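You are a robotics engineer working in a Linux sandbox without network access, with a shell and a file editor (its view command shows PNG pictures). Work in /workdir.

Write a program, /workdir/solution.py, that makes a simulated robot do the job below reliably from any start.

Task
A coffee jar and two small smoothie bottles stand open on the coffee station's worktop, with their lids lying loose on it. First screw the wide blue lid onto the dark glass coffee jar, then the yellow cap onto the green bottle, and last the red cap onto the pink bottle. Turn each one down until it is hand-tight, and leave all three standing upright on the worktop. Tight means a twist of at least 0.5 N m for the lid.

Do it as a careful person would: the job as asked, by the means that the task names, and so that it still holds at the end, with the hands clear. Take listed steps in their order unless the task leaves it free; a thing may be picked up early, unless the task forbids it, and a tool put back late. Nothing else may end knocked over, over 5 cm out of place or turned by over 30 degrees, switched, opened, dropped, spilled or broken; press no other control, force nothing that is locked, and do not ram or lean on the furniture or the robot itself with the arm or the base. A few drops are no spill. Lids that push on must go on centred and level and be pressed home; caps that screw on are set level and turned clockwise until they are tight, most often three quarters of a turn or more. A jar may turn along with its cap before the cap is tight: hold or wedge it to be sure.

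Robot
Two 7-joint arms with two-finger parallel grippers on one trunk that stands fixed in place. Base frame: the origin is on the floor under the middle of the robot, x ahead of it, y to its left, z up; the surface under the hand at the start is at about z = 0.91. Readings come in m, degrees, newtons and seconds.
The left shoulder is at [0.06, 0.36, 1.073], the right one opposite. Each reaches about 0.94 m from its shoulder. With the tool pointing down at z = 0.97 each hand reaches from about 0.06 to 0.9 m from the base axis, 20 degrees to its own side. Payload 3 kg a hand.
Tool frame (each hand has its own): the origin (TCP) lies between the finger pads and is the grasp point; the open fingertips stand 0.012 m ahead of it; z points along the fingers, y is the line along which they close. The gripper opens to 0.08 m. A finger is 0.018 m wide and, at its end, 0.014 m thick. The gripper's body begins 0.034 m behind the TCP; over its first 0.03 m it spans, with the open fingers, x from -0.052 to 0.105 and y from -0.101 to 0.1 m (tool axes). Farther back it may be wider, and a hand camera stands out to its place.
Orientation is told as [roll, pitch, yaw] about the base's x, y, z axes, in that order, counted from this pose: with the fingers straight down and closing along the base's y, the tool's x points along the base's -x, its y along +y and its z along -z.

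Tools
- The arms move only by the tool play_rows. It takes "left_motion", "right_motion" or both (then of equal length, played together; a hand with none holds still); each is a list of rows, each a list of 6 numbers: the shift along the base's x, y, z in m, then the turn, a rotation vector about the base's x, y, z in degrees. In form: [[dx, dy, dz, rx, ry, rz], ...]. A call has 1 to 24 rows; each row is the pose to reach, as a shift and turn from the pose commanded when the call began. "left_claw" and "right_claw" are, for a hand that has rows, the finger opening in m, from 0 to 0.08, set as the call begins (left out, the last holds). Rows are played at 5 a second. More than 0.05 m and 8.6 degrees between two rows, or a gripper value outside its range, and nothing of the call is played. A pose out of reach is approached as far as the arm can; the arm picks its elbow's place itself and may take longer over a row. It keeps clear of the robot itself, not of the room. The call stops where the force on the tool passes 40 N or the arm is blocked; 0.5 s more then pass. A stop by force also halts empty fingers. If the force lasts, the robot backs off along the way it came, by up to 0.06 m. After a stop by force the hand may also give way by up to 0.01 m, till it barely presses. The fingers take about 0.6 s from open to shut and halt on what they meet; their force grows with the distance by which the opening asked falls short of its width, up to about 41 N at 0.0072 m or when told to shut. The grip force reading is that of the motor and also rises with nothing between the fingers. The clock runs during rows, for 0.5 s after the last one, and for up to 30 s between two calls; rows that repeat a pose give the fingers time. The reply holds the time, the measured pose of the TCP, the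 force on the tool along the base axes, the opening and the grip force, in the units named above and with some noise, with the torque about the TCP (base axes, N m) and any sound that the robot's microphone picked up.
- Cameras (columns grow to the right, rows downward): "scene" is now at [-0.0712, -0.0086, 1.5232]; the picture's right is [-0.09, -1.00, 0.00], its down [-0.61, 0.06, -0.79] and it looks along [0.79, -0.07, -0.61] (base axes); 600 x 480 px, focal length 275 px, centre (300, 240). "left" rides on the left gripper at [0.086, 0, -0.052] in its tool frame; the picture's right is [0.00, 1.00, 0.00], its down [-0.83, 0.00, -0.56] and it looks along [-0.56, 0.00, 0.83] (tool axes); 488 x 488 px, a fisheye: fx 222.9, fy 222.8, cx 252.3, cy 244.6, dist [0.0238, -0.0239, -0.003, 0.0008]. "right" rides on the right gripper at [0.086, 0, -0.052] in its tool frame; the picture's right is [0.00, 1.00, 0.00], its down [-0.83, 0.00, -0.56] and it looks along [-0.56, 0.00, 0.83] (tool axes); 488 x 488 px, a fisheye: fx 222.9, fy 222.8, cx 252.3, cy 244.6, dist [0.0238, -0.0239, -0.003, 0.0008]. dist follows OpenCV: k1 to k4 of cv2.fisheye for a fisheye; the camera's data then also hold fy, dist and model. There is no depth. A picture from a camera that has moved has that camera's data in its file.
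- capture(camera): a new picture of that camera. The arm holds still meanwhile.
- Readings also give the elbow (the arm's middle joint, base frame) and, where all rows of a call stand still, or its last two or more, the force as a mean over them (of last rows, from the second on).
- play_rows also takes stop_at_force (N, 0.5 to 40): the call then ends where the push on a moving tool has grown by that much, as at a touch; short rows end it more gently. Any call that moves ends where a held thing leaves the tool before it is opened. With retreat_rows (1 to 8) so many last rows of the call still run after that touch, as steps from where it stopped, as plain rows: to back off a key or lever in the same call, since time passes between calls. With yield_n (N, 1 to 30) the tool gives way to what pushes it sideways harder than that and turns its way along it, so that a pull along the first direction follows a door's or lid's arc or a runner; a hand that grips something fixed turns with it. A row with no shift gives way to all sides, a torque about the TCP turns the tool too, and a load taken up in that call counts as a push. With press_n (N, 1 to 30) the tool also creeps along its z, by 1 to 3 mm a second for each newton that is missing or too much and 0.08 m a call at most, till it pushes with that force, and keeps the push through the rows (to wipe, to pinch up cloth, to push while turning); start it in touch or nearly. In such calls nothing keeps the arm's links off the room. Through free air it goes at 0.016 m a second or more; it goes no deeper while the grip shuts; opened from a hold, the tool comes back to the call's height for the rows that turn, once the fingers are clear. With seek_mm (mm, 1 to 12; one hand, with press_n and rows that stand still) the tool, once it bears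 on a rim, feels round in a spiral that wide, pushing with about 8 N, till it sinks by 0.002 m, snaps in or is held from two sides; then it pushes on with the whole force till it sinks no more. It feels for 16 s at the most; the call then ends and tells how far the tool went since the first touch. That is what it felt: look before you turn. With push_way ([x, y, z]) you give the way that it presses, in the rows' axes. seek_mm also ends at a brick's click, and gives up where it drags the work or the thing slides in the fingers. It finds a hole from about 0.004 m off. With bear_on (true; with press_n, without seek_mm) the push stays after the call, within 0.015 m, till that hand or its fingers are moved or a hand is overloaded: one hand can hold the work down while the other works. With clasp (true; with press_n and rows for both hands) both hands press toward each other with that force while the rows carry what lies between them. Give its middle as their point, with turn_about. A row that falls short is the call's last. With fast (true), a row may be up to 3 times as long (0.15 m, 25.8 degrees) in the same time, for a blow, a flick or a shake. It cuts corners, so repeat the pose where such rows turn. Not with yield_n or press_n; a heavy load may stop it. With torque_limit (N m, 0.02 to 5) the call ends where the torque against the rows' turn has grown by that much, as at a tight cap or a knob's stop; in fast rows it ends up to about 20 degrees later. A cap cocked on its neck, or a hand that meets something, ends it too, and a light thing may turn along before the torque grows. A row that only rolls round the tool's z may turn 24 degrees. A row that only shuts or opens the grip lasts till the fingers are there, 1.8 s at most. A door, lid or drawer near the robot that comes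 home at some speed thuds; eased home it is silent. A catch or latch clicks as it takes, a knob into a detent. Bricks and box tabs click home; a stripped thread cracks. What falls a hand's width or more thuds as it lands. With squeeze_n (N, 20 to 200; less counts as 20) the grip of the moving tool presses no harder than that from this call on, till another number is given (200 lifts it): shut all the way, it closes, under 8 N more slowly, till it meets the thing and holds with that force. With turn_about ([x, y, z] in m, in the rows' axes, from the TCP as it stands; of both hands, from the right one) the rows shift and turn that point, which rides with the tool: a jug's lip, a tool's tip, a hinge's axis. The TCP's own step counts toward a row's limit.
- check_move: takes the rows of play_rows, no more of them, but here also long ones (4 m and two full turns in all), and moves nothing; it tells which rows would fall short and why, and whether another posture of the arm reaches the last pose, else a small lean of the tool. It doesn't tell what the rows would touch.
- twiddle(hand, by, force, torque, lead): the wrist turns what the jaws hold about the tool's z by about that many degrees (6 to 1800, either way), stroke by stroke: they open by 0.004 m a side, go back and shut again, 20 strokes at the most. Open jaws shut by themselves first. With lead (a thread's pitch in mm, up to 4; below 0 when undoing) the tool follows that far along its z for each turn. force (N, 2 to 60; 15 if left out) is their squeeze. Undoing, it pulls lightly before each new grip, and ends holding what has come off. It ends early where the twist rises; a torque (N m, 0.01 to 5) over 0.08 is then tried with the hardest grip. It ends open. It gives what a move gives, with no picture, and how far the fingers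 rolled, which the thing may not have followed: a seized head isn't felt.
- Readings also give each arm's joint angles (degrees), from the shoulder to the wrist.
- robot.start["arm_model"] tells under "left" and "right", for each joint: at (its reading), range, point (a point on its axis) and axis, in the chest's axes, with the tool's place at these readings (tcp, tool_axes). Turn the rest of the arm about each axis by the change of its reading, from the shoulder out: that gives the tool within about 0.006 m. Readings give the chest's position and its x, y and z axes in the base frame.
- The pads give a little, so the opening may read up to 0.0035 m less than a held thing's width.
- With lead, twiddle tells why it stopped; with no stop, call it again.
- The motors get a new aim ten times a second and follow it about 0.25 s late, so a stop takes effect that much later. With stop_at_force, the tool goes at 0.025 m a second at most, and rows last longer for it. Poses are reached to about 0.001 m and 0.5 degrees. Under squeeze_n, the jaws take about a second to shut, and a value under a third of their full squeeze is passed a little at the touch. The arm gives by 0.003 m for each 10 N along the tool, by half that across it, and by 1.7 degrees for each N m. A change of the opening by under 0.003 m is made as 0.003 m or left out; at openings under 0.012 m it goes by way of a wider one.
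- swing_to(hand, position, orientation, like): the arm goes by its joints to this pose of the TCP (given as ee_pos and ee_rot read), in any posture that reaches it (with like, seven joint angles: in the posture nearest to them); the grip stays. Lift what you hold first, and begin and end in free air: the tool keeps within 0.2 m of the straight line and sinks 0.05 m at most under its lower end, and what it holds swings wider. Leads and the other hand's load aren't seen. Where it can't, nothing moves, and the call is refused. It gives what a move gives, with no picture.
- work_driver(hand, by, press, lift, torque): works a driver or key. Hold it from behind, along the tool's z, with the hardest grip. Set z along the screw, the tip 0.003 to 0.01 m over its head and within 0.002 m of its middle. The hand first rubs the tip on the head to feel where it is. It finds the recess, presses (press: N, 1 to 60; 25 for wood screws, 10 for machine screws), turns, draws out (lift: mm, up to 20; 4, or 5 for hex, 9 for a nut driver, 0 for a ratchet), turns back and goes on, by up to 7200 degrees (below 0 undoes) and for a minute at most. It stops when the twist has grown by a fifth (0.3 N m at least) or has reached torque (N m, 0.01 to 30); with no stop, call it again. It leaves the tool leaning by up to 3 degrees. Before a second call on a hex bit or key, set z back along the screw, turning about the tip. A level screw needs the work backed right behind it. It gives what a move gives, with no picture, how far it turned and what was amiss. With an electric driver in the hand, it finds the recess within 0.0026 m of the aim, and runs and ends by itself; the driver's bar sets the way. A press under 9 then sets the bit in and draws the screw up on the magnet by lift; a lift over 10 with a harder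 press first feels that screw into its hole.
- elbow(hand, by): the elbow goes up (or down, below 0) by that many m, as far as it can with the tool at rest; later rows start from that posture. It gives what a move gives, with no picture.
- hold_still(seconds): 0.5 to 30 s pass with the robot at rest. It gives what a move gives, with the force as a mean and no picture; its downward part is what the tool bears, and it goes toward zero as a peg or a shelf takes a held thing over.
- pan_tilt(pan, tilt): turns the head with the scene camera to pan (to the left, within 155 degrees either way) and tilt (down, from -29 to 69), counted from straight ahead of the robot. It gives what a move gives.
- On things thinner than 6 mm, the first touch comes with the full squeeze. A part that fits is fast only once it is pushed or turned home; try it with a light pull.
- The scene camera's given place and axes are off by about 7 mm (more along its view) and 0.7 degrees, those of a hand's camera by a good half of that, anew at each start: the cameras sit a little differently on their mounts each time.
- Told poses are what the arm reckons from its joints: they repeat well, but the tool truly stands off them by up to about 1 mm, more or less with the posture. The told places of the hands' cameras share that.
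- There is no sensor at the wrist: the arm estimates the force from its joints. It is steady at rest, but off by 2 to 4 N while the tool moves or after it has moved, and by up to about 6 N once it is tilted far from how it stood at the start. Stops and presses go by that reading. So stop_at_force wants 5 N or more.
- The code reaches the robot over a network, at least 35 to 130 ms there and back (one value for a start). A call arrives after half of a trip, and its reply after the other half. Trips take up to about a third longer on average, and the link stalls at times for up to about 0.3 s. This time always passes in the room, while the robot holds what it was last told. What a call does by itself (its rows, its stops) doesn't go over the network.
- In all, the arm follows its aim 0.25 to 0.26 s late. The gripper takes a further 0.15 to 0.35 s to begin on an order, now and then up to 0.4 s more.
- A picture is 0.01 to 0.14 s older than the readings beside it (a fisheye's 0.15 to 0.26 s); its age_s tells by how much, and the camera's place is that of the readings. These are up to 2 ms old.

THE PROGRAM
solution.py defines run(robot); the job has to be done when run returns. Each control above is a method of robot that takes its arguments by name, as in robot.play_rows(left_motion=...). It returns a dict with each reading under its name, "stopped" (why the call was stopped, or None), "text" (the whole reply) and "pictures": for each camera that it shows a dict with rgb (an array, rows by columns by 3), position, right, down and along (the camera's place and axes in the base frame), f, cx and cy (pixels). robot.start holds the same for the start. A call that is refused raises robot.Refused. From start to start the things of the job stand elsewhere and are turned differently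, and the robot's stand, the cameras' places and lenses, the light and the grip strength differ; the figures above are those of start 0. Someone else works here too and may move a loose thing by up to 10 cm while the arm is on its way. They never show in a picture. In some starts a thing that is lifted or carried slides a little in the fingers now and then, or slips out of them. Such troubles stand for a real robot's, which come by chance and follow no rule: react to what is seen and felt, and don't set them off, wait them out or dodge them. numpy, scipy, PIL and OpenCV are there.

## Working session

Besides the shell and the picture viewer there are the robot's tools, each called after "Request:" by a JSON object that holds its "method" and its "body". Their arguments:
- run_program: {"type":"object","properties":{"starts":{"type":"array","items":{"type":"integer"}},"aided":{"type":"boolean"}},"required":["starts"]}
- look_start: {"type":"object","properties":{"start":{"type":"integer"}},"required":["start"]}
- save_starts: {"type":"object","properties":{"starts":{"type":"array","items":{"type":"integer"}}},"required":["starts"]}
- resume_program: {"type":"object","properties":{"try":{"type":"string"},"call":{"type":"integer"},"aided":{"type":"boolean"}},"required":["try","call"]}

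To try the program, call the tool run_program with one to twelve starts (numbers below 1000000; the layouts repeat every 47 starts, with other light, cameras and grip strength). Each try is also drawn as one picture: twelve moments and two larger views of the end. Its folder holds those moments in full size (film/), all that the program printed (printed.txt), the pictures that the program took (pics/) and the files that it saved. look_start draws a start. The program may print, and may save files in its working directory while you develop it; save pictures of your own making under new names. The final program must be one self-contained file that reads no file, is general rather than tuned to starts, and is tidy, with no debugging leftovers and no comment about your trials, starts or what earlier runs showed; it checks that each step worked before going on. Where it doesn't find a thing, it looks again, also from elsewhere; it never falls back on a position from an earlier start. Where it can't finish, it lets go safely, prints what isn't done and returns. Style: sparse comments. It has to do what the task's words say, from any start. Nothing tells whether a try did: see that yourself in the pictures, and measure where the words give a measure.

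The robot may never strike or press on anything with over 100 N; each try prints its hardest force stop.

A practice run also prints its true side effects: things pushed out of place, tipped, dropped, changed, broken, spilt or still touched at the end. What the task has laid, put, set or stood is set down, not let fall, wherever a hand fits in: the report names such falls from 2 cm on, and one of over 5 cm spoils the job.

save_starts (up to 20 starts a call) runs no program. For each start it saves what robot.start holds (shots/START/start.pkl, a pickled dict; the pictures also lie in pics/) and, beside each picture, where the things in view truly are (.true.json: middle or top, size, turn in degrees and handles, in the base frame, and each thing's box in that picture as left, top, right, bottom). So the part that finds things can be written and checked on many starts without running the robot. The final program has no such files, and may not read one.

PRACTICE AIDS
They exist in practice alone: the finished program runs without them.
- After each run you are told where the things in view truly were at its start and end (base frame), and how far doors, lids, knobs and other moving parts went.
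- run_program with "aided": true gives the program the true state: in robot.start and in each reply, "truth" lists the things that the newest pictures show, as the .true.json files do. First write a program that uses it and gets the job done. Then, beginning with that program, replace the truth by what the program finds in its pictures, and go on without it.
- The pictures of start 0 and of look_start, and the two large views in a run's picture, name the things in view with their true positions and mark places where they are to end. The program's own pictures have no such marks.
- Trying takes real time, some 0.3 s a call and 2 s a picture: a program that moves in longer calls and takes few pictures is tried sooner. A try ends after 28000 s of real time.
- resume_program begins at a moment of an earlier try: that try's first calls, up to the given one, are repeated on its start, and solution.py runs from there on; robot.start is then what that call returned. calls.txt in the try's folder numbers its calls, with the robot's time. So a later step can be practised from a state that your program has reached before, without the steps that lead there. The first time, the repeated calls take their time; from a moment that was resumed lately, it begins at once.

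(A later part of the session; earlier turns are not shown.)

Request:
{"method": "run_program", "body": {"starts": [30,9,17,25,1,3], "aided": true}}

```text
start 30: the program ran to its end; ended at 1173 s after 778 calls; force stops 0; side effects: coffee jar was pushed out of place; picture: runs/026_start30/film.png
truly, at the start (base frame, m): coffee jar middle [0.681, -0.106, 0.991], turned 92.0 degrees; smoothie bottle middle [0.652, 0.076, 0.984], turned -131.0 degrees; smoothie bottle middle [0.677, 0.213, 0.984], turned -107.0 degrees; lid middle [0.58, 0.15, 0.917], turned 90.0 degrees; slice of bread middle [0.626, 0.36, 0.923]; lid middle [0.59, -0.17, 0.923], turned 90.0 degrees; side plate middle [0.625, 0.36, 0.92], turned 90.0 degrees; lid middle [0.58, -0.04, 0.917], turned 90.0 degrees; coffee pod middle [0.64, 0.48, 0.928], turned -90.0 degrees; pod coffee brewer lid middle [0.866, 0.295, 1.156], turned to -0.0 degrees (shut 0.0, open 100.0); coffee pod middle [0.62, 0.54, 0.928], turned -90.0 degrees
truly, at the end (base frame, m): coffee jar middle [0.789, 0.178, 0.991], turned 93.0 degrees; smoothie bottle middle [0.628, -0.184, 0.984], turned -135.0 degrees; smoothie bottle middle [0.624, -0.035, 0.984], turned -105.0 degrees; lid middle [0.628, -0.184, 1.054], turned 165.0 degrees; coffee pod middle [0.64, 0.48, 0.928], turned -90.0 degrees; coffee pod middle [0.62, 0.54, 0.928], turned -90.0 degrees; slice of bread middle [0.626, 0.36, 0.923]; side plate middle [0.625, 0.36, 0.92], turned 90.0 degrees
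truly, parts that move: pod coffee brewer lid turns from 0 (shut) to 100 (open) degrees: -0 at the start, -0 to -0 on the way, -0 at the end; toaster browning dial turns from 0 (shut) to 250 (open) degrees: 100 at the start, 100 to 100 on the way, 100 at the end; toaster lever slides from 0 (shut) to 76 (open) mm: -0 at the start, -0 to -0 on the way, -0 at the end; pod coffee brewer power button slides from 0 (shut) to 3 (open) mm: -0 at the start, -0 to -0 on the way, -0 at the end; pod coffee brewer brew button slides from 0 (shut) to 3 (open) mm: -0 at the start, -0 to -0 on the way, -0 at the end; toaster cancel button slides from 0 (shut) to 2 (open) mm: -0 at the start, -0 to -0 on the way, -0 at the end; kettle lid turns from 0 (shut) to 82 (open) degrees: -0 at the start, -0 to -0 on the way, -0 at the end; kettle switch turns from 0 (shut) to 14 (open) degrees: 0 at the start, 0 to 0 on the way, 0 at the end
SETBACK the blue lid did not go onto the coffee jar

start 9: the program ran to its end; ended at 868 s after 600 calls; force stops 1, the hardest at 40 N; side effects: none; picture: runs/026_start9/film.png
truly, at the start (base frame, m): coffee jar middle [0.793, -0.112, 0.991], turned 91.0 degrees; smoothie bottle middle [0.664, 0.034, 0.984], turned -14.0 degrees; smoothie bottle middle [0.749, 0.178, 0.984], turned -15.0 degrees; pod coffee brewer lid middle [0.866, 0.245, 1.156], turned to -0.0 degrees (shut 0.0, open 100.0); slice of bread middle [0.625, 0.311, 0.923]; side plate middle [0.625, 0.31, 0.92], turned 90.0 degrees; coffee pod middle [0.64, 0.43, 0.928], turned -90.0 degrees; pod coffee brewer power button middle [0.966, 0.285, 1.147], slid to -0.0 (shut 0.0, open 0.003); pod coffee brewer brew button middle [0.966, 0.205, 1.147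], slid to -0.0 (shut 0.0, open 0.003); lid middle [0.58, 0.1, 0.917], turned 90.0 degrees; lid middle [0.59, -0.22, 0.923], turned 90.0 degrees; toaster browning dial middle [0.807, 0.42, 0.948], turned to 100.0 degrees (shut 0.0, open 250.0); coffee pod middle [0.62, 0.49, 0.928], turned -90.0 degrees; sugar bowl lid middle [0.785, 0.025, 0.986], turned 90.0 degrees; pod coffee brewer middle [0.928, 0.188, 1.027], turned -90.0 degrees; toaster lever middle [0.917, 0.45, 1.036], slid to -0.0 (shut 0.0, open 0.076)
truly, at the end (base frame, m): coffee jar middle [0.702, -0.083, 0.991], turned 88.0 degrees; smoothie bottle middle [0.576, 0.208, 0.984], turned -15.0 degrees; smoothie bottle middle [0.571, -0.055, 0.984], turned -15.0 degrees; lid middle [0.576, 0.208, 1.054], turned -170.0 degrees; coffee pod middle [0.62, 0.49, 0.928], turned -90.0 degrees; coffee pod middle [0.64, 0.43, 0.928], turned -90.0 degrees; slice of bread middle [0.625, 0.311, 0.923]; side plate middle [0.625, 0.31, 0.92], turned 90.0 degrees
truly, parts that move: pod coffee brewer lid turns from 0 (shut) to 100 (open) degrees: -0 at the start, -0 to -0 on the way, -0 at the end; pod coffee brewer power button slides from 0 (shut) to 3 (open) mm: -0 at the start, -0 to -0 on the way, -0 at the end; pod coffee brewer brew button slides from 0 (shut) to 3 (open) mm: -0 at the start, -0 to -0 on the way, -0 at the end; toaster browning dial turns from 0 (shut) to 250 (open) degrees: 100 at the start, 100 to 100 on the way, 100 at the end; toaster lever slides from 0 (shut) to 76 (open) mm: -0 at the start, -0 to -0 on the way, -0 at the end; toaster cancel button slides from 0 (shut) to 2 (open) mm: -0 at the start, -0 to -0 on the way, -0 at the end; kettle lid turns from 0 (shut) to 82 (open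) degrees: -0 at the start, -0 to -0 on the way, -0 at the end; kettle switch turns from 0 (shut) to 14 (open) degrees: 0 at the start, 0 to 0 on the way, 0 at the end

start 17: the program ran to its end; ended at 959 s after 665 calls; force stops 0; side effects: smoothie bottle was pushed out of place; picture: runs/026_start17/film.png
truly, at the start (base frame, m): coffee jar middle [0.727, -0.177, 0.991], turned -94.0 degrees; smoothie bottle middle [0.735, -0.071, 0.984], turned 170.0 degrees; smoothie bottle middle [0.804, 0.304, 0.984], turned -73.0 degrees; slice of bread middle [0.676, 0.261, 0.923]; pod coffee brewer lid middle [0.916, 0.195, 1.156], turned to -0.0 degrees (shut 0.0, open 100.0); side plate middle [0.675, 0.26, 0.92], turned 90.0 degrees; lid middle [0.64, -0.27, 0.923], turned 90.0 degrees; coffee pod middle [0.69, 0.38, 0.928], turned -90.0 degrees; coffee pod middle [0.67, 0.44, 0.928], turned -90.0 degrees; lid middle [0.63, -0.14, 0.917], turned 90.0 degrees; lid middle [0.63, 0.05, 0.917], turned 90.0 degrees; toaster browning dial middle [0.857, 0.37, 0.948], turned to 100.0 degrees (shut 0.0, open 250.0); kettle lid middle [0.987, -0.165, 1.125], turned to -0.0 degrees (shut 0.0, open 82.0)
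truly, at the end (base frame, m): coffee jar middle [0.757, -0.248, 0.991], turned -95.0 degrees; smoothie bottle middle [0.665, -0.325, 0.984], turned 165.0 degrees; smoothie bottle middle [0.674, -0.096, 0.984], turned -74.0 degrees; lid middle [0.665, -0.325, 1.054], turned 115.0 degrees; coffee pod middle [0.67, 0.44, 0.928], turned -90.0 degrees; coffee pod middle [0.69, 0.38, 0.928], turned -90.0 degrees; lid middle [0.757, -0.248, 1.064], turned -147.0 degrees; slice of bread middle [0.676, 0.261, 0.923]; side plate middle [0.675, 0.26, 0.92], turned 90.0 degrees
truly, parts that move: pod coffee brewer lid turns from 0 (shut) to 100 (open) degrees: -0 at the start, -0 to -0 on the way, -0 at the end; toaster browning dial turns from 0 (shut) to 250 (open) degrees: 100 at the start, 100 to 100 on the way, 100 at the end; kettle lid turns from 0 (shut) to 82 (open) degrees: -0 at the start, -0 to -0 on the way, -0 at the end; toaster lever slides from 0 (shut) to 76 (open) mm: -0 at the start, -0 to -0 on the way, -0 at the end; pod coffee brewer power button slides from 0 (shut) to 3 (open) mm: -0 at the start, -0 to -0 on the way, -0 at the end; pod coffee brewer brew button slides from 0 (shut) to 3 (open) mm: -0 at the start, -0 to -0 on the way, -0 at the end; toaster cancel button slides from 0 (shut) to 2 (open) mm: -0 at the start, -0 to -0 on the way, -0 at the end; kettle switch turns from 0 (shut) to 14 (open) degrees: 0 at the start, 0 to 0 on the way, 0 at the end

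start 25: the program ran to its end; ended at 1470 s after 1019 calls; force stops 0; side effects: none; picture: runs/026_start25/film.png
truly, at the start (base frame, m): coffee jar middle [0.803, -0.128, 0.991], turned 57.0 degrees; smoothie bottle middle [0.62, 0.05, 0.984], turned 28.0 degrees; smoothie bottle middle [0.725, 0.199, 0.984], turned 65.0 degrees; lid middle [0.64, -0.17, 0.923], turned 90.0 degrees; lid middle [0.63, 0.15, 0.917], turned 90.0 degrees; pod coffee brewer lid middle [0.915, 0.295, 1.156], turned to -0.0 degrees (shut 0.0, open 100.0); lid middle [0.63, -0.04, 0.917], turned 90.0 degrees; slice of bread middle [0.675, 0.361, 0.923]; side plate middle [0.675, 0.36, 0.92], turned 90.0 degrees; sugar bowl lid middle [0.835, 0.075, 0.986], turned 90.0 degrees; sugar bowl middle [0.835, 0.075, 0.942], turned 90.0 degrees; coffee pod middle [0.69, 0.48, 0.928], turned -90.0 degrees; kettle switch middle [0.889, -0.117, 0.948], turned to 0.0 degrees (shut 0.0, open 14.0); pod coffee brewer brew button middle [1.016, 0.255, 1.147], slid to -0.0 (shut 0.0, open 0.003); kettle lid middle [0.987, -0.065, 1.125], turned to -0.0 degrees (shut 0.0, open 82.0); coffee pod middle [0.67, 0.54, 0.928], turned -90.0 degrees
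truly, at the end (base frame, m): coffee jar middle [0.774, -0.12, 0.991], turned 52.0 degrees; smoothie bottle middle [0.616, 0.043, 0.984], turned 28.0 degrees; smoothie bottle middle [0.625, -0.084, 0.984], turned 71.0 degrees; coffee pod middle [0.67, 0.54, 0.928], turned -90.0 degrees; coffee pod middle [0.69, 0.48, 0.928], turned -90.0 degrees; slice of bread middle [0.675, 0.361, 0.923]; side plate middle [0.675, 0.36, 0.92], turned 90.0 degrees
truly, parts that move: pod coffee brewer lid turns from 0 (shut) to 100 (open) degrees: -0 at the start, -0 to -0 on the way, -0 at the end; kettle switch turns from 0 (shut) to 14 (open) degrees: 0 at the start, 0 to 0 on the way, 0 at the end; pod coffee brewer brew button slides from 0 (shut) to 3 (open) mm: -0 at the start, -0 to -0 on the way, -0 at the end; kettle lid turns from 0 (shut) to 82 (open) degrees: -0 at the start, -0 to -0 on the way, -0 at the end; toaster browning dial turns from 0 (shut) to 250 (open) degrees: 100 at the start, 100 to 100 on the way, 100 at the end; toaster lever slides from 0 (shut) to 76 (open) mm: -0 at the start, -0 to -0 on the way, -0 at the end; pod coffee brewer power button slides from 0 (shut) to 3 (open) mm: -0 at the start, -0 to -0 on the way, -0 at the end; toaster cancel button slides from 0 (shut) to 2 (open) mm: -0 at the start, -0 to -0 on the way, -0 at the end
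SETBACK the red cap is not where it was
SETBACK the red cap is not where it was
SETBACK the red cap is not where it was
SETBACK the red cap is not where it was
SETBACK the red cap is not where it was
SETBACK the red cap is not where it was
SETBACK the red cap is not where it was
SETBACK the red cap is not where it was
Not done: the red cap on the pink bottle

start 1: the program ran to its end; ended at 974 s after 697 calls; force stops 0; side effects: none; picture: runs/026_start1/film.png
truly, at the start (base frame, m): coffee jar middle [0.833, -0.283, 0.991], turned 28.0 degrees; smoothie bottle middle [0.719, -0.06, 0.984], turned -137.0 degrees; smoothie bottle middle [0.787, 0.03, 0.984], turned 14.0 degrees; lid middle [0.69, -0.27, 0.923], turned 90.0 degrees; lid middle [0.68, -0.14, 0.917], turned 90.0 degrees; lid middle [0.68, 0.05, 0.917], turned 90.0 degrees
truly, at the end (base frame, m): coffee jar middle [0.806, -0.255, 0.991], turned 25.0 degrees; smoothie bottle middle [0.783, -0.162, 0.984], turned -135.0 degrees; smoothie bottle middle [0.691, -0.1, 0.984], turned 14.0 degrees; coffee pod middle [0.72, 0.44, 0.928], turned -90.0 degrees; coffee pod middle [0.74, 0.38, 0.928], turned -90.0 degrees; lid middle [0.806, -0.255, 1.063], turned -153.0 degrees
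truly, parts that move: pod coffee brewer lid turns from 0 (shut) to 100 (open) degrees: -0 at the start, -0 to -0 on the way, -0 at the end; toaster browning dial turns from 0 (shut) to 250 (open) degrees: 100 at the start, 100 to 100 on the way, 100 at the end; toaster lever slides from 0 (shut) to 76 (open) mm: -0 at the start, -0 to -0 on the way, -0 at the end; toaster cancel button slides from 0 (shut) to 2 (open) mm: -0 at the start, -0 to -0 on the way, -0 at the end; pod coffee brewer power button slides from 0 (shut) to 3 (open) mm: -0 at the start, -0 to -0 on the way, -0 at the end; pod coffee brewer brew button slides from 0 (shut) to 3 (open) mm: -0 at the start, -0 to -0 on the way, -0 at the end; kettle lid turns from 0 (shut) to 82 (open) degrees: -0 at the start, -0 to -0 on the way, -0 at the end; kettle switch turns from 0 (shut) to 14 (open) degrees: 0 at the start, 0 to 0 on the way, 0 at the end

start 3: the program ran to its end; ended at 922 s after 680 calls; force stops 0; side effects: none; picture: runs/026_start3/film.png
truly, at the start (base frame, m): coffee jar middle [0.735, -0.15, 0.991], turned 80.0 degrees; smoothie bottle middle [0.662, -0.002, 0.984], turned -34.0 degrees; smoothie bottle middle [0.721, 0.133, 0.984], turned 80.0 degrees; pod coffee brewer lid middle [0.866, 0.245, 1.156], turned to -0.0 degrees (shut 0.0, open 100.0); lid middle [0.59, -0.22, 0.923], turned 90.0 degrees; slice of bread middle [0.626, 0.31, 0.923]; lid middle [0.58, 0.1, 0.917], turned 90.0 degrees; side plate middle [0.625, 0.31, 0.92], turned 90.0 degrees; kettle lid middle [0.937, -0.115, 1.125], turned to -0.0 degrees (shut 0.0, open 82.0); coffee pod middle [0.64, 0.43, 0.928], turned -90.0 degrees; kettle switch middle [0.839, -0.167,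 0.948], turned to 0.0 degrees (shut 0.0, open 14.0); sugar bowl lid middle [0.785, 0.025, 0.986], turned 90.0 degrees; lid middle [0.58, -0.09, 0.917], turned 90.0 degrees; pod coffee brewer brew button middle [0.966, 0.205, 1.147], slid to -0.0 (shut 0.0, open 0.003); pod coffee brewer power button middle [0.966, 0.285, 1.147], slid to -0.0 (shut 0.0, open 0.003); coffee pod middle [0.62, 0.49, 0.928], turned -90.0 degrees
truly, at the end (base frame, m): coffee jar middle [0.701, -0.075, 0.991], turned 76.0 degrees; smoothie bottle middle [0.576, 0.195, 0.984], turned -33.0 degrees; smoothie bottle middle [0.573, -0.052, 0.984], turned 75.0 degrees; lid middle [0.576, 0.195, 1.054], turned -177.0 degrees; coffee pod middle [0.62, 0.49, 0.928], turned -90.0 degrees; coffee pod middle [0.64, 0.43, 0.928], turned -90.0 degrees; slice of bread middle [0.626, 0.31, 0.923]; side plate middle [0.625, 0.31, 0.92], turned 90.0 degrees
truly, parts that move: pod coffee brewer lid turns from 0 (shut) to 100 (open) degrees: -0 at the start, -0 to -0 on the way, -0 at the end; kettle lid turns from 0 (shut) to 82 (open) degrees: -0 at the start, -0 to -0 on the way, -0 at the end; kettle switch turns from 0 (shut) to 14 (open) degrees: 0 at the start, 0 to 0 on the way, 0 at the end; pod coffee brewer brew button slides from 0 (shut) to 3 (open) mm: -0 at the start, -0 to -0 on the way, -0 at the end; pod coffee brewer power button slides from 0 (shut) to 3 (open) mm: -0 at the start, -0 to -0 on the way, -0 at the end; toaster browning dial turns from 0 (shut) to 250 (open) degrees: 100 at the start, 100 to 100 on the way, 100 at the end; toaster lever slides from 0 (shut) to 76 (open) mm: -0 at the start, -0 to -0 on the way, -0 at the end; toaster cancel button slides from 0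 (shut) to 2 (open) mm: -0 at the start, -0 to -0 on the way, -0 at the end
```

```bash
cd /workdir; cut -c1-260 runs/026_start30/log.txt
```

```text
     eyes 9 pin [684 220] 0.64 second 0.17
     eyes 9 gre [656 80] 0.6 second 0.10
     eyes 9 cof [684 -100] 0.57 second 0.19
     eyes 9 blu [588 -168] 0.82 second 0.12
     eyes 9 yel [580 -40] 0.86 second 0.09
     eyes 9 red [580 148] 0.77 second 0.07
   plan coffee jar 237 ('green bottle', array([0.72, 0.056]))
     eyes 10 gre [651.1 76.6] sight [1.9 0.8] 0.43 0.01 0.0 
  91 l gre took p[653.2 77.6 1056.5] F[-1.2 0.6 0.4] w34.2/44 s[-1.2 -0.6 -72.5] y-132 t0
-2.1 -3.1 -4.4 -4.3 -4.3 -4.3 -4.1 -3.9 -3.8 -4.8  107 l gre carried p[720 55.7 1056.5] F[-1.1 1.6 -1.2] w61.9/0 s[-4 -0.7 -72.5] y-132 t0
   plan coffee jar 80 None
     eyes 11 cof [680.6 -105.6] sight [1.5 0.8] 0.24 0.0 0.0 
 129 r cof took p[682.7 -104.7 1061.7] F[-0.6 -0.6 1.8] w59.8/44 c[-1.7 -0.3 -69.7] y92 t0
-6.4 -6.3 -7.7 -6.5 -5.6 -7.0 -8.7 -7.1 -7.3 -7.1 -6.2 -4.7 -6.6 -8.5 -6.9 -7.7 -6.7 -5.6 -6.7 -7.4 -8.0 -5.0  159 r cof carried p[575.8 36.6 1061] F[-1.1 -0.7 0.8] w79.6/0 c[-0.8 -1.6 -70] y93 t0
   plan coffee jar 41 None
     eyes 12 cof [576 36] sight [0 -0.4] 0.35 0.02 0.0 
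 181 l cof pinpoint [576 36] p[575.7 36.1 1118.7] F[-0.5 0.4 -1.3] w79.9/0 c[-0.7 -1.1 -127.7] y93 t0
     eyes 16 blu [589.1 -169.5] sight [0.7 0] 0.99 0.03 0.02 
     eyes 17 blu [589.8 -169.5] sight [0.7 0.4] 0.93 0.0 0.09 
 206 l blu took p[591.1 -169.4 927.7] F[-1.1 1.8 -0.1] w65.5/22 l[-1.1 0.4 -3.7] y90 t0
     eyes 18 cof [576 36] sight [0.4 0] 0.36 0.01 0.0 
 211 l blu over p[575.6 36.2 1118.6] F[0.6 -0.2 -0.7] w64.1/21 c[-0.6 -1.2 -127.6] y93 t0 l[-0.6 -0.2 -21.6] y121 t1
 221 l cof hop [0.4 -0.1] -1.8 p[576.4 35.9 1088.9] F[0.8 0.7 1] w64.1/20 
 229 l cof hop [-0.1 0.7] -0.9 p[575.9 36.7 1089.8] F[-0.5 -0.6 -0.3] w63.7/19 
 234 l cof hop [-1 -1] -0.9 p[575 35 1089.8] F[-0.5 -0.2 0.2] w63.7/19 
 239 l cof hop [-1.7 0.3] -0.2 p[574.3 36.3 1090.5] F[-0.8 0.6 0.1] w63.7/18 
 245 l cof hop [1.6 -0.5] -0.2 p[577.6 35.5 1090.5] F[-2.3 1.1 -1.1] w63.7/18 
 252 l cof hop [0.6 0.9] 0.0 p[576.6 36.9 1090.7] F[-1.2 0.1 0.6] w63.7/19 
 258 l cof hop [0.4 -1.6] -0.4 p[576.4 34.4 1090.3] F[-2.2 0.7 -0.2] w63.4/18 
 264 l cof hop [2 0.7] 0.2 p[578 36.7 1090.9] F[-2.1 -0.6 -0.9] w63.7/19 
 270 l cof hop [-1.1 1.3] -0.6 p[574.9 37.3 1090.1] F[-2 1.6 -0.8] w63.4/22 
 276 l cof hop [-0.4 -0.3] 0.4 p[575.6 35.7 1091.1] F[-0.4 1.5 1.3] w58.7/1 
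 284 l cof hop [-2.5 -1.1] 6.3 p[573.5 34.9 1097] F[-0.8 -1 3] w15.1/5 
SETBACK the blue lid did not go onto the coffee jar
     eyes 28 pin [684 216] 0.57 second 0.15
     eyes 28 gre [720 56] 0.58 second 0.12
     eyes 28 cof [572 40] 0.8 second 0.10
     eyes 28 yel [580 -40] 0.81 second 0.09
     eyes 28 red [580 152] 0.66 second 0.09
   plan coffee jar -5 None
     eyes 29 cof [574.3 38.1] sight [-0.8 0] 0.37 0.0 0.0 
 390 l cof pinpoint [574.7 38.9] p[574.3 38.4 1118.4] F[-2.8 -0.4 -1.7] w79.9/0 c[-0.3 -0.4 -127.4] y93 t0
     eyes 33 blu [604 -140] sight [-0.4 0] 0.99 0.0 0.02 
     eyes 34 blu [603.6 -140] sight [0.8 0.4] 0.96 0.01 0.1 
 416 l blu took p[603.9 -139.4 928.3] F[-0.9 0.6 0.1] w65.2/20 l[0.1 -0.6 -5.3] y88 t0
     eyes 35 cof [574.7 38.9] sight [-1.5 0.4] 0.46 0.02 0.0 
 421 l blu over p[574.6 38.7 1118.9] F[0 0.5 0.4] w65.2/21 c[-0.6 -0.7 -127.9] y93 t0 l[0.4 0.3 -4.9] y89 t1
 428 l cof hop [-0 0.1] -0.4 p[574.7 39 1090.9] F[-1.5 0.6 -1.4] w65.2/20 
 435 l cof hop [1.4 -0.5] -0.5 p[576.1 38.4 1090.8] F[-2.9 0.5 -0.6] w65.2/21 
 441 l cof hop [-0.9 0.5] -19.8 p[573.8 39.4 1071.5] F[0.4 0.7 -0.8] w65.2/21 
 443 l cof laid p[573.8 39.4 1071.6] F[0.1 0.8 -1] w79.9/0 c[0.2 -0.4 -80.6] y93 t0 l[0.2 -0.4 -5.6] y88 t0
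     eyes 36 cof [574.7 38.9] sight [3 -1.1] 0.43 0.01 0.0 
 474 r cof holds p[566.2 38.8 971.7] F[-4.4 -0.8 -1.2] w74.2/45 c[7.8 0.2 19.3] y93 t0 l[7.8 0.2 94.3] y88 t0
9:-0.01 18:0.00 27:-0.02 36:-0.05 45:0.00 54:0.03 63:0.03 72:-0.01 81:0.04 90:0.02  504 l blu stroke drop 0.04 p[574 38.6 1069.9] F[0.1 0.3 -0.1] w79.6/0 
99:-0.08 108:-0.12 117:-0.31 126:-0.18 135:-0.30 144:-0.25 153:-0.23 162:-0.17 171:-0.19 180:-0.09  525 l blu stroke drop 0.03 p[575 38.8 1069.2] F[-1.1 1.8 -1.6] w79.6/0 
189:-0.04 198:-0.03 207:-0.01 216:0.07 225:0.11 234:0.07 243:0.09 252:0.29 255:0.36 258:0.44 261:0.53 264:0.57 267:0.72 270:0.71 273:0.81  551 l blu stroke drop 0.92 p[574.7 39.3 1068.3] F[-1.1 0.1 -0.9] w79.6/0 
 551 l blu tight 273 p[574.7 39.3 1068.3] F[-1.1 0.1 -0.9] w79.6/0 c[-1.7 -0.3 -76.3] y93 t0 l[-1.7 -0.3 -4.3] y179 t0
     eyes 37 cof [574.7 38.9] sight [-5.6 -1.5] 0.4 0.02 0.0 
   plan green bottle 492 ('coffee jar', array([0.788, 0.176]))
     eyes 38 cof [574.7 38.9] sight [-1.9 -1.1] 0.62 0.0 0.0 
 609 l cof took p[572.6 37.8 1069.2] F[0.4 -0.1 -1.4] w64.4/44 c[0.4 1.2 -78.2] y93 t0 l[0.4 1.2 -6.2] y179 t0
1.6  611 l cof carried DRAG None p[568.6 47.1 1077.9] F[0.1 -2.8 0.1] w64.1/42 c[1.4 -2.1 -85.9] y93 t1 l[0.4 -0.1 -13.9] y178 t1
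 616 l cof carried p[572.9 39.4 1077.3] F[-1 0.3 -0.7] w79.9/0 c[0.1 0.6 -86.3] y92 t0 l[0.1 0.6 -14.3] y178 t0
   plan green bottle 492 ('coffee jar', array([0.788, 0.176]))
     eyes 39 cof [572.6 37.8] sight [-0.4 1.5] 0.61 0.01 0.0 
 651 l cof took p[572 39.5 1069.7] F[-1 0.9 -0.8] w64.8/44 c[1 0.5 -78.7] y92 t0 l[1 0.5 -6.7] y178 t0
-5.5 -5.2 -4.7 -5.1 -4.7 -4.4 -5.6 -5.3 -5.5 -4.7 -5.6 -5.5 -6.1 -5.6 -5.3 -5.7 -6.6 -5.8 -5.9 -6.0 -5.9 -5.0 -5.1 -5.0 -4.5 -4.3 -4.3 -4.3 -4.6 -5.2 -4.1  690 l cof carried p[788.5 176.4 1069.3] F[-1.1 0.2 -0.5] w79.6/0 c[0.5 1.6 -78.3] y93 t0 l[0.5 1.6 -6.3]
   plan green bottle 32 None
     eyes 40 gre [716.6 54.5] sight [0 -0.4] 0.42 0.0 0.0 
 710 r gre took p[716.4 54.1 1056] F[-0.3 1.7 0.5] w33.8/44 s[-0.4 -0.1 -72] y-132 t0
-4.7 -2.9 -4.3 -3.9 -5.2 -4.6 -3.1 -3.8 -3.2 -2.6 -2.1 -3.0 -3.8 -2.3 -1.7 -2.9 -4.3 -3.6 -2.6 -3.1 -3.7 -2.4 -3.4 -4.4 -3.6 -4.0 -3.9 -3.6 -4.9 -2.8  746 r gre carried p[628.3 -183.1 1054.9] F[1.1 0.8 1.8] w61.9/0 s[-0.3 -0.9 -70.9] y-132 t0
   plan green bottle -10 None
     eyes 41 gre [628 -184] sight [0.7 -1.1] 0.46 0.0 0.0 
 763 r gre pinpoint [627.9 -184.4] p[628 -184.4 1119.5] F[0.9 -0.9 -1.3] w79.9/0 s[0 0.4 -135.5] y-132 t0
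     eyes 45 yel [579.6 -40.4] sight [0 0.4] 1.0 0.02 0.03 
     eyes 46 yel [579.6 -40] sight [0.4 0] 1.0 0.03 0.03 
 788 r yel took p[579.1 -39.5 923.8] F[-0.4 -1.8 -0.2] w39.6/21 l[0.9 -0.5 -5.8] y90 t0
     eyes 47 gre [627.9 -184.4] sight [-0.4 0.4] 0.45 0.0 0.0 
 794 r yel over p[628.2 -184.1 1119.4] F[-1.7 1.3 0.2] w39.6/21 s[-0.2 0.1 -135.4] y-132 t0 l[0.8 0.1 -6.4] y78 t0
 805 r gre hop [-0.5 0.3] -8.3 p[627.4 -184.1 1063.5] F[-1.1 -0.4 2.6] w39.6/21 
 806 r gre laid p[627.4 -184.1 1063.5] F[-0.8 -0.4 2.5] w67.7/0 s[-0.4 0.1 -79.5] y-132 t0 l[-0.4 0.1 -6.5] y78 t0
     eyes 48 gre [627.9 -184.4] sight [-0.7 1.1] 0.26 0.01 0.0 
 836 l gre holds p[626 -184.6 972.8] F[-0.6 -1.2 1.3] w51.8/44 s[1 0.6 11.2] y-132 t0 l[1 0.6 84.2] y78 t0
9:0.05 18:0.03 27:0.04 36:0.00 45:0.02 54:0.00 63:0.00 72:-0.05 81:-0.02 90:-0.02  859 r yel stroke drop 0.01 p[627.9 -184.8 1060] F[1.1 -0.7 -1.9] w67.7/0 
99:0.07 108:0.05 117:0.06 126:0.05 135:0.06 144:0.05 153:0.06 162:0.06 171:0.05 180:0.05  880 r yel stroke drop 0.08 p[627.8 -184.8 1059.4] F[-0.6 -0.7 0.5] w67.7/0 
189:0.05 198:0.03 207:0.05 216:0.06 225:0.03 234:0.07 243:0.11 252:0.29 255:0.32 258:0.37 261:0.41 264:0.51 267:0.61 270:0.65 273:0.66 276:1.06  907 r yel stroke drop 1.05 p[627.5 -184.5 1057] F[0.7 0 0.2] w67.7/0 
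 907 r yel tight 276 p[627.5 -184.5 1057] F[0.7 0 0.2] w67.7/0 s[0.5 0.5 -73] y-135 t0 l[0.5 0.5 -3] y165 t0
     eyes 49 gre [627.9 -184.4] sight [0.4 0.7] 0.26 0.01 0.0 
   plan pink bottle 22 None
     eyes 50 pin [676.9 212.6] sight [1.1 1.9] 0.52 0.02 0.0 
 944 l pin took p[678.1 214.3 1056.2] F[-2 0.5 -0.8] w33.8/44 s[-1.1 -0.3 -72.2] y-106 t0
-2.8 -3.5 -2.5 -3.0 -2.7 -3.0 -2.8 -3.5 -3.7 -4.0 -3.7 -4.1 -3.8 -2.7 -2.5 -3.3 -2.6 -2.6 -3.0 -2.9 -3.0 -3.2 -3.2 -2.9 -4.1 -3.4 -3.2 -2.7 -2.7 -3.2 -1.9  983 l pin carried p[623.5 -36.2 1061.3] F[-0.1 1.1 -0.6] w61.6/0 s[-0.5 0.2 -77.3] y-105 t0
   plan pink bottle -19 None
     eyes 51 pin [624 -36] sight [-1.1 2.3] 0.49 0.01 0.0 
1000 l pin pinpoint [623.3 -35.6] p[624.3 -35.5 1118.9] F[-1.5 1.3 -2.3] w79.6/0 s[-1.3 -0.5 -134.9] y-105 t0
     eyes 55 red [580 150.1] sight [0.4 -0.4] 0.98 0.0 0.03 
     eyes 56 red [580.4 149.7] sight [0.4 1.1] 0.99 0.08 0.03 
1025 l red took p[581.4 151.3 924.3] F[-0.7 0.3 -1] w39.6/21 l[-0.4 0.7 -6.3] y90 t0
     eyes 57 pin [623.3 -35.6] sight [-0.8 0] 0.5 0.02 0.0 
1030 l red over p[622.8 -35.6 1118.5] F[0.1 1.9 -1.8] w39.6/21 s[0.2 -0.4 -134.5] y-105 t0 l[-0.8 -0.4 -6.5] y105 t0
1042 l pin hop [0.3 0.3] -8.5 p[623.6 -35.3 1063.8] F[-0.1 0.4 -0.4] w39.6/21 
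1044 l pin laid p[623.6 -35.3 1063.9] F[-0.4 0.2 -0.7] w67.7/0 s[-0.6 0.3 -79.9] y-105 t0 l[-0.6 0.3 -6.9] y105 t0
     eyes 58 pin [623.3 -35.6] sight [0 -1.1] 0.29 0.02 0.0 
1074 r pin holds p[621.2 -35.2 972.2] F[-3.8 -3.2 -0.6] w51.8/44 s[2.8 0.2 11.8] y-105 t0 l[2.8 0.2 84.8] y105 t0
9:0.02 18:0.03 27:0.04 36:0.05 45:0.04 54:0.03 63:0.04 72:0.01 81:0.15 90:0.13 1105 l red stroke drop 0.07 p[622.8 -35.4 1059] F[-0.8 -0.3 -1] w67.7/0 
99:0.03 108:0.03 117:0.03 126:0.01 135:0.02 144:0.01 153:0.03 162:0.03 171:0.01 180:0.04 1126 l red stroke drop 0.05 p[623.4 -35.3 1058.1] F[-0.7 0.6 -1] w67.3/0 
189:0.02 198:0.02 207:0.03 216:0.03 225:0.13 234:0.13 243:0.15 252:0.42 255:0.49 258:0.59 261:0.71 264:0.79 267:0.89 1150 l red stroke drop 1.04 p[623.4 -35 1057.4] F[-2 -0.3 -1.1] w67.7/0 
1150 l red tight 267 p[623.4 -35 1057.4] F[-2 -0.3 -1.1] w67.7/0 s[-0.4 0 -73.4] y-105 t0 l[-0.4 0 -3.4] y-158 t0
     eyes 59 pin [623.3 -35.6] sight [-1.5 -1.1] 0.31 0.01 0.0 
```

View /workdir/runs/026_start30/film.png

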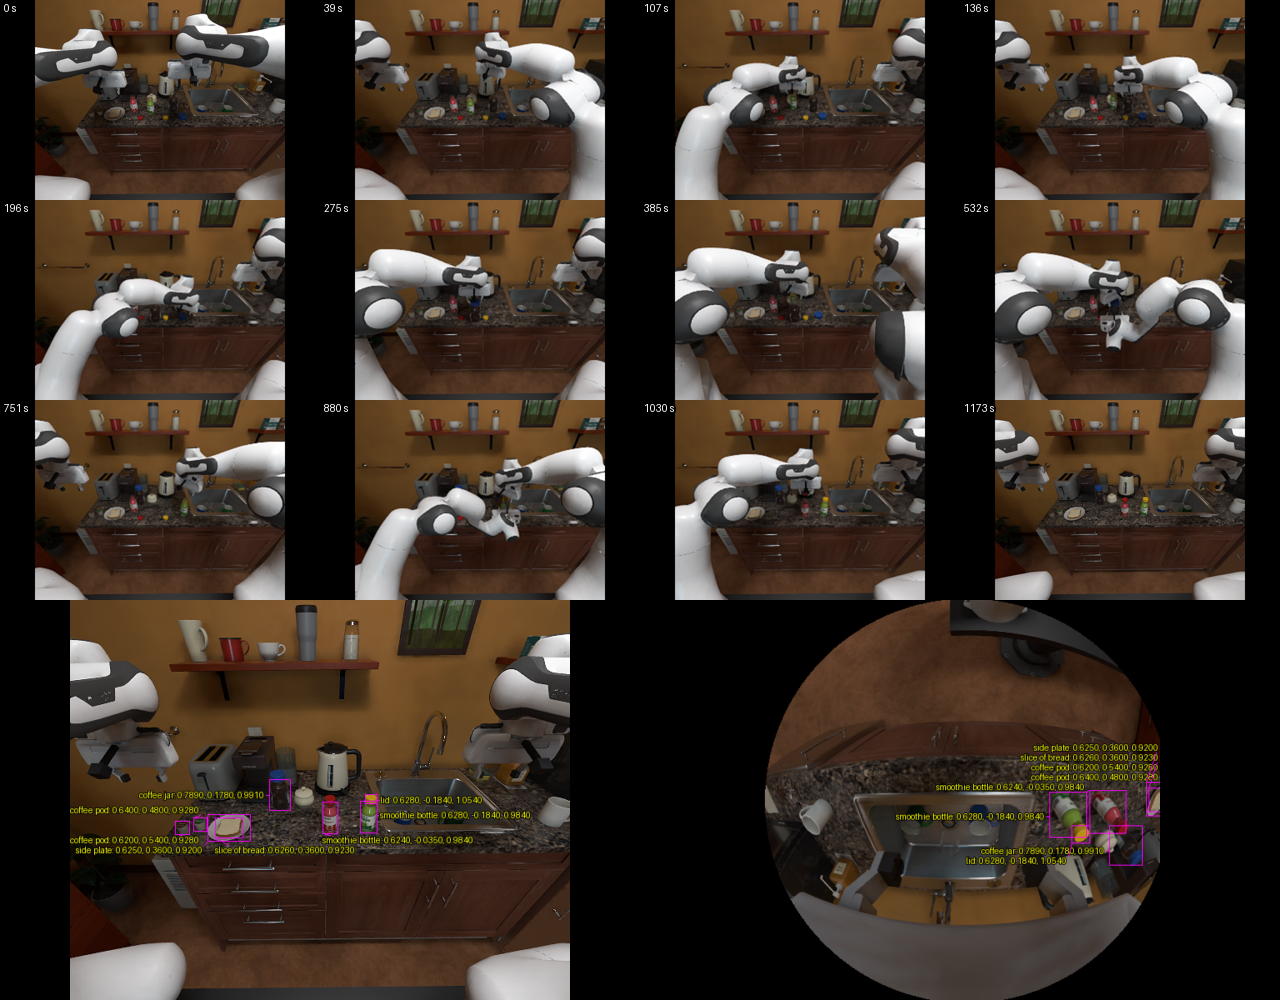

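```bash
cd /workdir; grep -v "eyes\|^[0-9]*:" runs/026_start17/log.txt | cut -c1-330; echo; for s in 9 25 1 3; do echo == $s; grep -c DRAG runs/026_start$s/log.txt; done; ls runs/026_start17 runs/014_start25; grep -rl "pushed" runs/*/*.txt runs/*/*.json 2>/dev/null | head
```

```text
   plan coffee jar 213 ('green bottle', array([0.744, -0.012]))
  94 l gre took p[736.3 -71.5 1055.7] F[-0.4 0 -1] w34.3/37 s[-1.3 0.5 -71.7] y170 t0
-1.5 -1.5 -2.1 -2.3 -2.7 -2.5 -1.3  107 l gre carried p[744.2 -11.4 1055.8] F[-1 -2.6 0.4] w62.3/0 s[-0.2 -0.6 -71.8] y170 t0
   plan coffee jar 52 None
 129 r cof took p[727.5 -176.6 1062.1] F[-0.7 -1.5 0.9] w59.5/37 c[-0.5 -0.4 -70.1] y-94 t0
-5.3 -5.5 -6.0 -5.6 -5.5 -5.2 -6.2 -5.7 -5.0 -5.0 -5.3 -5.8 -5.7 -5.5 -6.5 -5.6 -5.0 -5.4 -5.7  154 r cof carried p[628 -60.4 1061.7] F[0.2 -0.5 0.3] w80.0/0 c[0 0.4 -70.7] y-94 t0
   plan coffee jar 7 None
 170 r cof pinpoint [628.4 -60.3] p[627.9 -59.7 1119] F[0.9 -0.2 0.1] w80.0/0 c[0.1 -0.3 -128] y-94 t0
 196 r blu took p[640.3 -269.3 928.4] F[-0.3 0.3 -0.9] w65.1/22 l[-0.3 0.3 -5.4] y90 t0
 202 r blu over p[628.8 -59.5 1118.9] F[-0.7 -1.1 -0.6] w65.1/22 c[-0.8 -0.5 -127.9] y-94 t0 l[0.2 -0.5 -4.9] y120 t0
 214 r cof hop [0.2 0.2] -19.5 p[628.6 -60.1 1071.9] F[-0.2 -1.9 1.5] w65.1/21 
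 216 r cof laid p[628.6 -60.1 1071.9] F[-0.5 -2 1.4] w80.0/0 c[-0.6 0.1 -80.9] y-94 t0 l[-0.6 0.1 -5.9] y120 t0
 243 l cof holds p[621.2 -59.8 972] F[-0.3 -1.6 -0.5] w73.9/37 c[6.8 -0.2 19] y-94 t0 l[6.8 -0.2 94] y120 t0
 311 r blu tight 270 p[627.8 -60.4 1067.8] F[0.9 -1 2.2] w80.0/0 c[0.2 0.4 -76.8] y-94 t0 l[0.2 0.4 -3.8] y-146 t0
   plan green bottle 234 ('coffee jar', array([0.756, -0.248]))
 352 r cof took p[626.4 -60.1 1069.5] F[-0.1 -1.3 0.5] w65.2/37 c[1.6 0.1 -77.5] y-94 t0 l[1.6 0.1 -5.5] y-146 t0
-4.8 -5.5 -5.1 -5.2 -6.4 -5.3 -5.8 -4.2 -4.8 -4.9 -5.4 -5.1 -5.0 -6.1 -5.7 -4.6 -5.0 -5.4 -5.6 -5.5 -5.9 -5.5 -6.3 -4.6 -5.0 -4.9 -5.1 -5.8  386 r cof carried p[755.6 -247.9 1069.7] F[-0.4 -0.8 0.4] w80.0/0 c[1.4 -0.1 -78.7] y-95 t0 l[1.4 -0.1 -5.7] y-147 t0
   plan green bottle 52 None
 408 l gre took p[743.7 -10 1056.1] F[-1.3 -0.5 0.5] w34.3/37 s[0.3 -1 -72.1] y170 t1
-2.3 -1.2 -2.0 -2.4 -2.5 -2.4 -3.1 -2.5 -1.3 -2.6 -2.6 -3.0 -2.6 -1.9  426 l gre carried p[628.3 -20 1056.5] F[-0.8 -0.5 1.5] w62.3/0 s[0.7 -2 -72.5] y170 t0
   plan green bottle 21 None
 448 r gre pinpoint [629.5 -22.2] p[627.9 -19.9 1118.7] F[-0.1 -1.5 0.4] w80.0/0 s[1.1 -2.1 -134.7] y170 t0
 470 r yel took p[629.5 -140.3 923.9] F[1.6 -0.1 1.9] w39.7/22 l[0.5 0.3 -5.9] y90 t0
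 475 r yel over p[629.5 -22.4 1118.7] F[1.6 -0.7 0.7] w39.7/22 s[-0.5 0.4 -134.7] y170 t0 l[0.5 0.4 -6.7] y30 t0
 484 r gre hop [-0.7 0.4] -0.2 p[628.8 -21.8 1071.7] F[0 -1.7 0.9] w39.7/22 
 488 r gre hop [0.4 0.3] -0.3 p[629.9 -21.9 1071.6] F[1.1 -1.2 1.9] w39.7/22 
 494 r gre hop [-0.3 -0.2] -0.4 p[629.2 -22.4 1071.5] F[0.5 -0.4 0.5] w39.7/22 
 500 r gre hop [0.9 -0.6] -0.3 p[630.4 -22.8 1071.6] F[0 -0.5 1.2] w39.7/22 
 507 r gre hop [-1.9 -0.7] -8.6 p[627.6 -22.9 1063.3] F[0.2 -0.6 2.4] w39.7/22 
 508 r gre laid p[627.6 -22.9 1063.3] F[0.4 -0.5 2.2] w67.7/0 s[-0.6 -0.1 -79.3] y170 t0 l[-0.6 -0.1 -6.3] y30 t0
 535 l gre holds p[627.3 -22.4 972.1] F[-0.8 -1.6 -0.6] w52.4/37 s[-0.3 -0.6 11.9] y170 t0 l[-0.3 -0.6 84.9] y30 t0
 611 r yel tight 279 p[629.7 -22.5 1057.5] F[0.1 -0.8 1.2] w67.9/0 s[-3.7 -0.5 -73.5] y165 t0 l[-3.7 -0.5 -3.5] y115 t0
   plan pink bottle 252 ('green bottle', array([0.664, -0.324]))
 651 r gre took p[624.7 -23.2 1058] F[0.3 0.6 0.4] w39.9/37 s[1.3 0.2 -74] y165 t0 l[1.3 0.2 -4] y115 t0
-3.0 -2.9 -2.7 -2.8 -3.1 -2.2 -2.0 -2.6 -2.5 -3.6 -1.2 -3.1 -3.2 -2.9 -2.4 -2.7 -2.8 -2.8 -2.9 -2.0 -3.5 -3.2 -3.4 -2.5 -1.4 -2.8 -3.5 -1.7 -2.6 -2.0 -3.1 -3.3 -3.7 -3.6 -3.5 -4.0 -1.3  694 r gre carried p[664.1 -323.9 1057.1] F[0.2 -2 0.7] w67.9/0 s[0.9 -1.1 -73.1] y165 t0 l[0.9 -1.1 -3.1] y115 t0
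   plan pink bottle 54 None
 715 l pin took p[804.3 304.4 1056.3] F[0.4 -0.1 0.5] w34.0/37 s[-0.3 -0.4 -72.3] y-73 t0
-2.5 -2.7 -3.0 -3.5 -2.1 -3.4 -2.7 -3.3 -3.2 -3.3 -3.5 -2.7 -3.0 -2.5 -3.1 -3.2 -3.4 -2.1 -2.7 -3.1 -3.3 -3.6 -2.4 -2.6 -1.8 -3.6 -3.7 -2.3 -2.7 -3.1 -3.0 -2.8 -2.9 -2.9 -2.3 -2.0 -3.3 -3.3 -2.4 -2.7 -3.2 -2.4 -3.5 -3.1 -2.7 -3.0 -3.0 -3.2 -2.1 -3.9  773 l pin carried p[676 -95.8 1055.3] F[0.2 -1.2 0.6] w62.0/0 s[-1 -0.2 -71.3] 
   plan pink bottle -20 None
 797 r pin pinpoint [675.6 -95.6] p[676.6 -95.9 1119.6] F[-1 -0.7 -0.2] w79.9/0 s[-1.6 -0.1 -135.6] y-73 t0
 819 r red took p[629.7 50.9 923.9] F[0.7 -0.3 1.4] w40.1/22 l[0.3 0.1 -5.9] y90 t0
 824 r red over p[676.3 -95.2 1118.5] F[0.5 0.5 0.7] w40.1/22 s[-1.3 -0.8 -134.5] y-73 t0 l[0.7 0.2 -6.5] y90 t0
 833 r pin hop [-0.4 0.4] -8.8 p[675.2 -95.2 1063.1] F[-0.3 -0.7 0.6] w40.1/22 
 835 r pin laid p[675.2 -95.2 1063.2] F[-0.1 -0.6 0.8] w67.1/0 s[-0.2 0.2 -79.2] y-73 t0 l[-0.2 0.2 -6.2] y90 t0
 862 l pin holds p[673.6 -95.4 971.9] F[-0.3 -2.2 -1.2] w52.0/36 s[1.4 -0.6 12.1] y-73 t0 l[1.4 -0.6 85.1] y90 t0
 936 r red tight 267 p[675.4 -96 1057.5] F[-0.4 0 0.8] w67.6/0 s[-1.4 0 -73.5] y-74 t0 l[-0.4 0 -3.5] y-173 t0

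== 9
1
== 25
1
== 1
0
== 3
1
runs/014_start25:
calls.txt
film.png
log.txt
printed.txt
solution.py

runs/026_start17:
calls.txt
film
film.png
log.txt
looks.pkl
pics
printed.txt
solution.py
```

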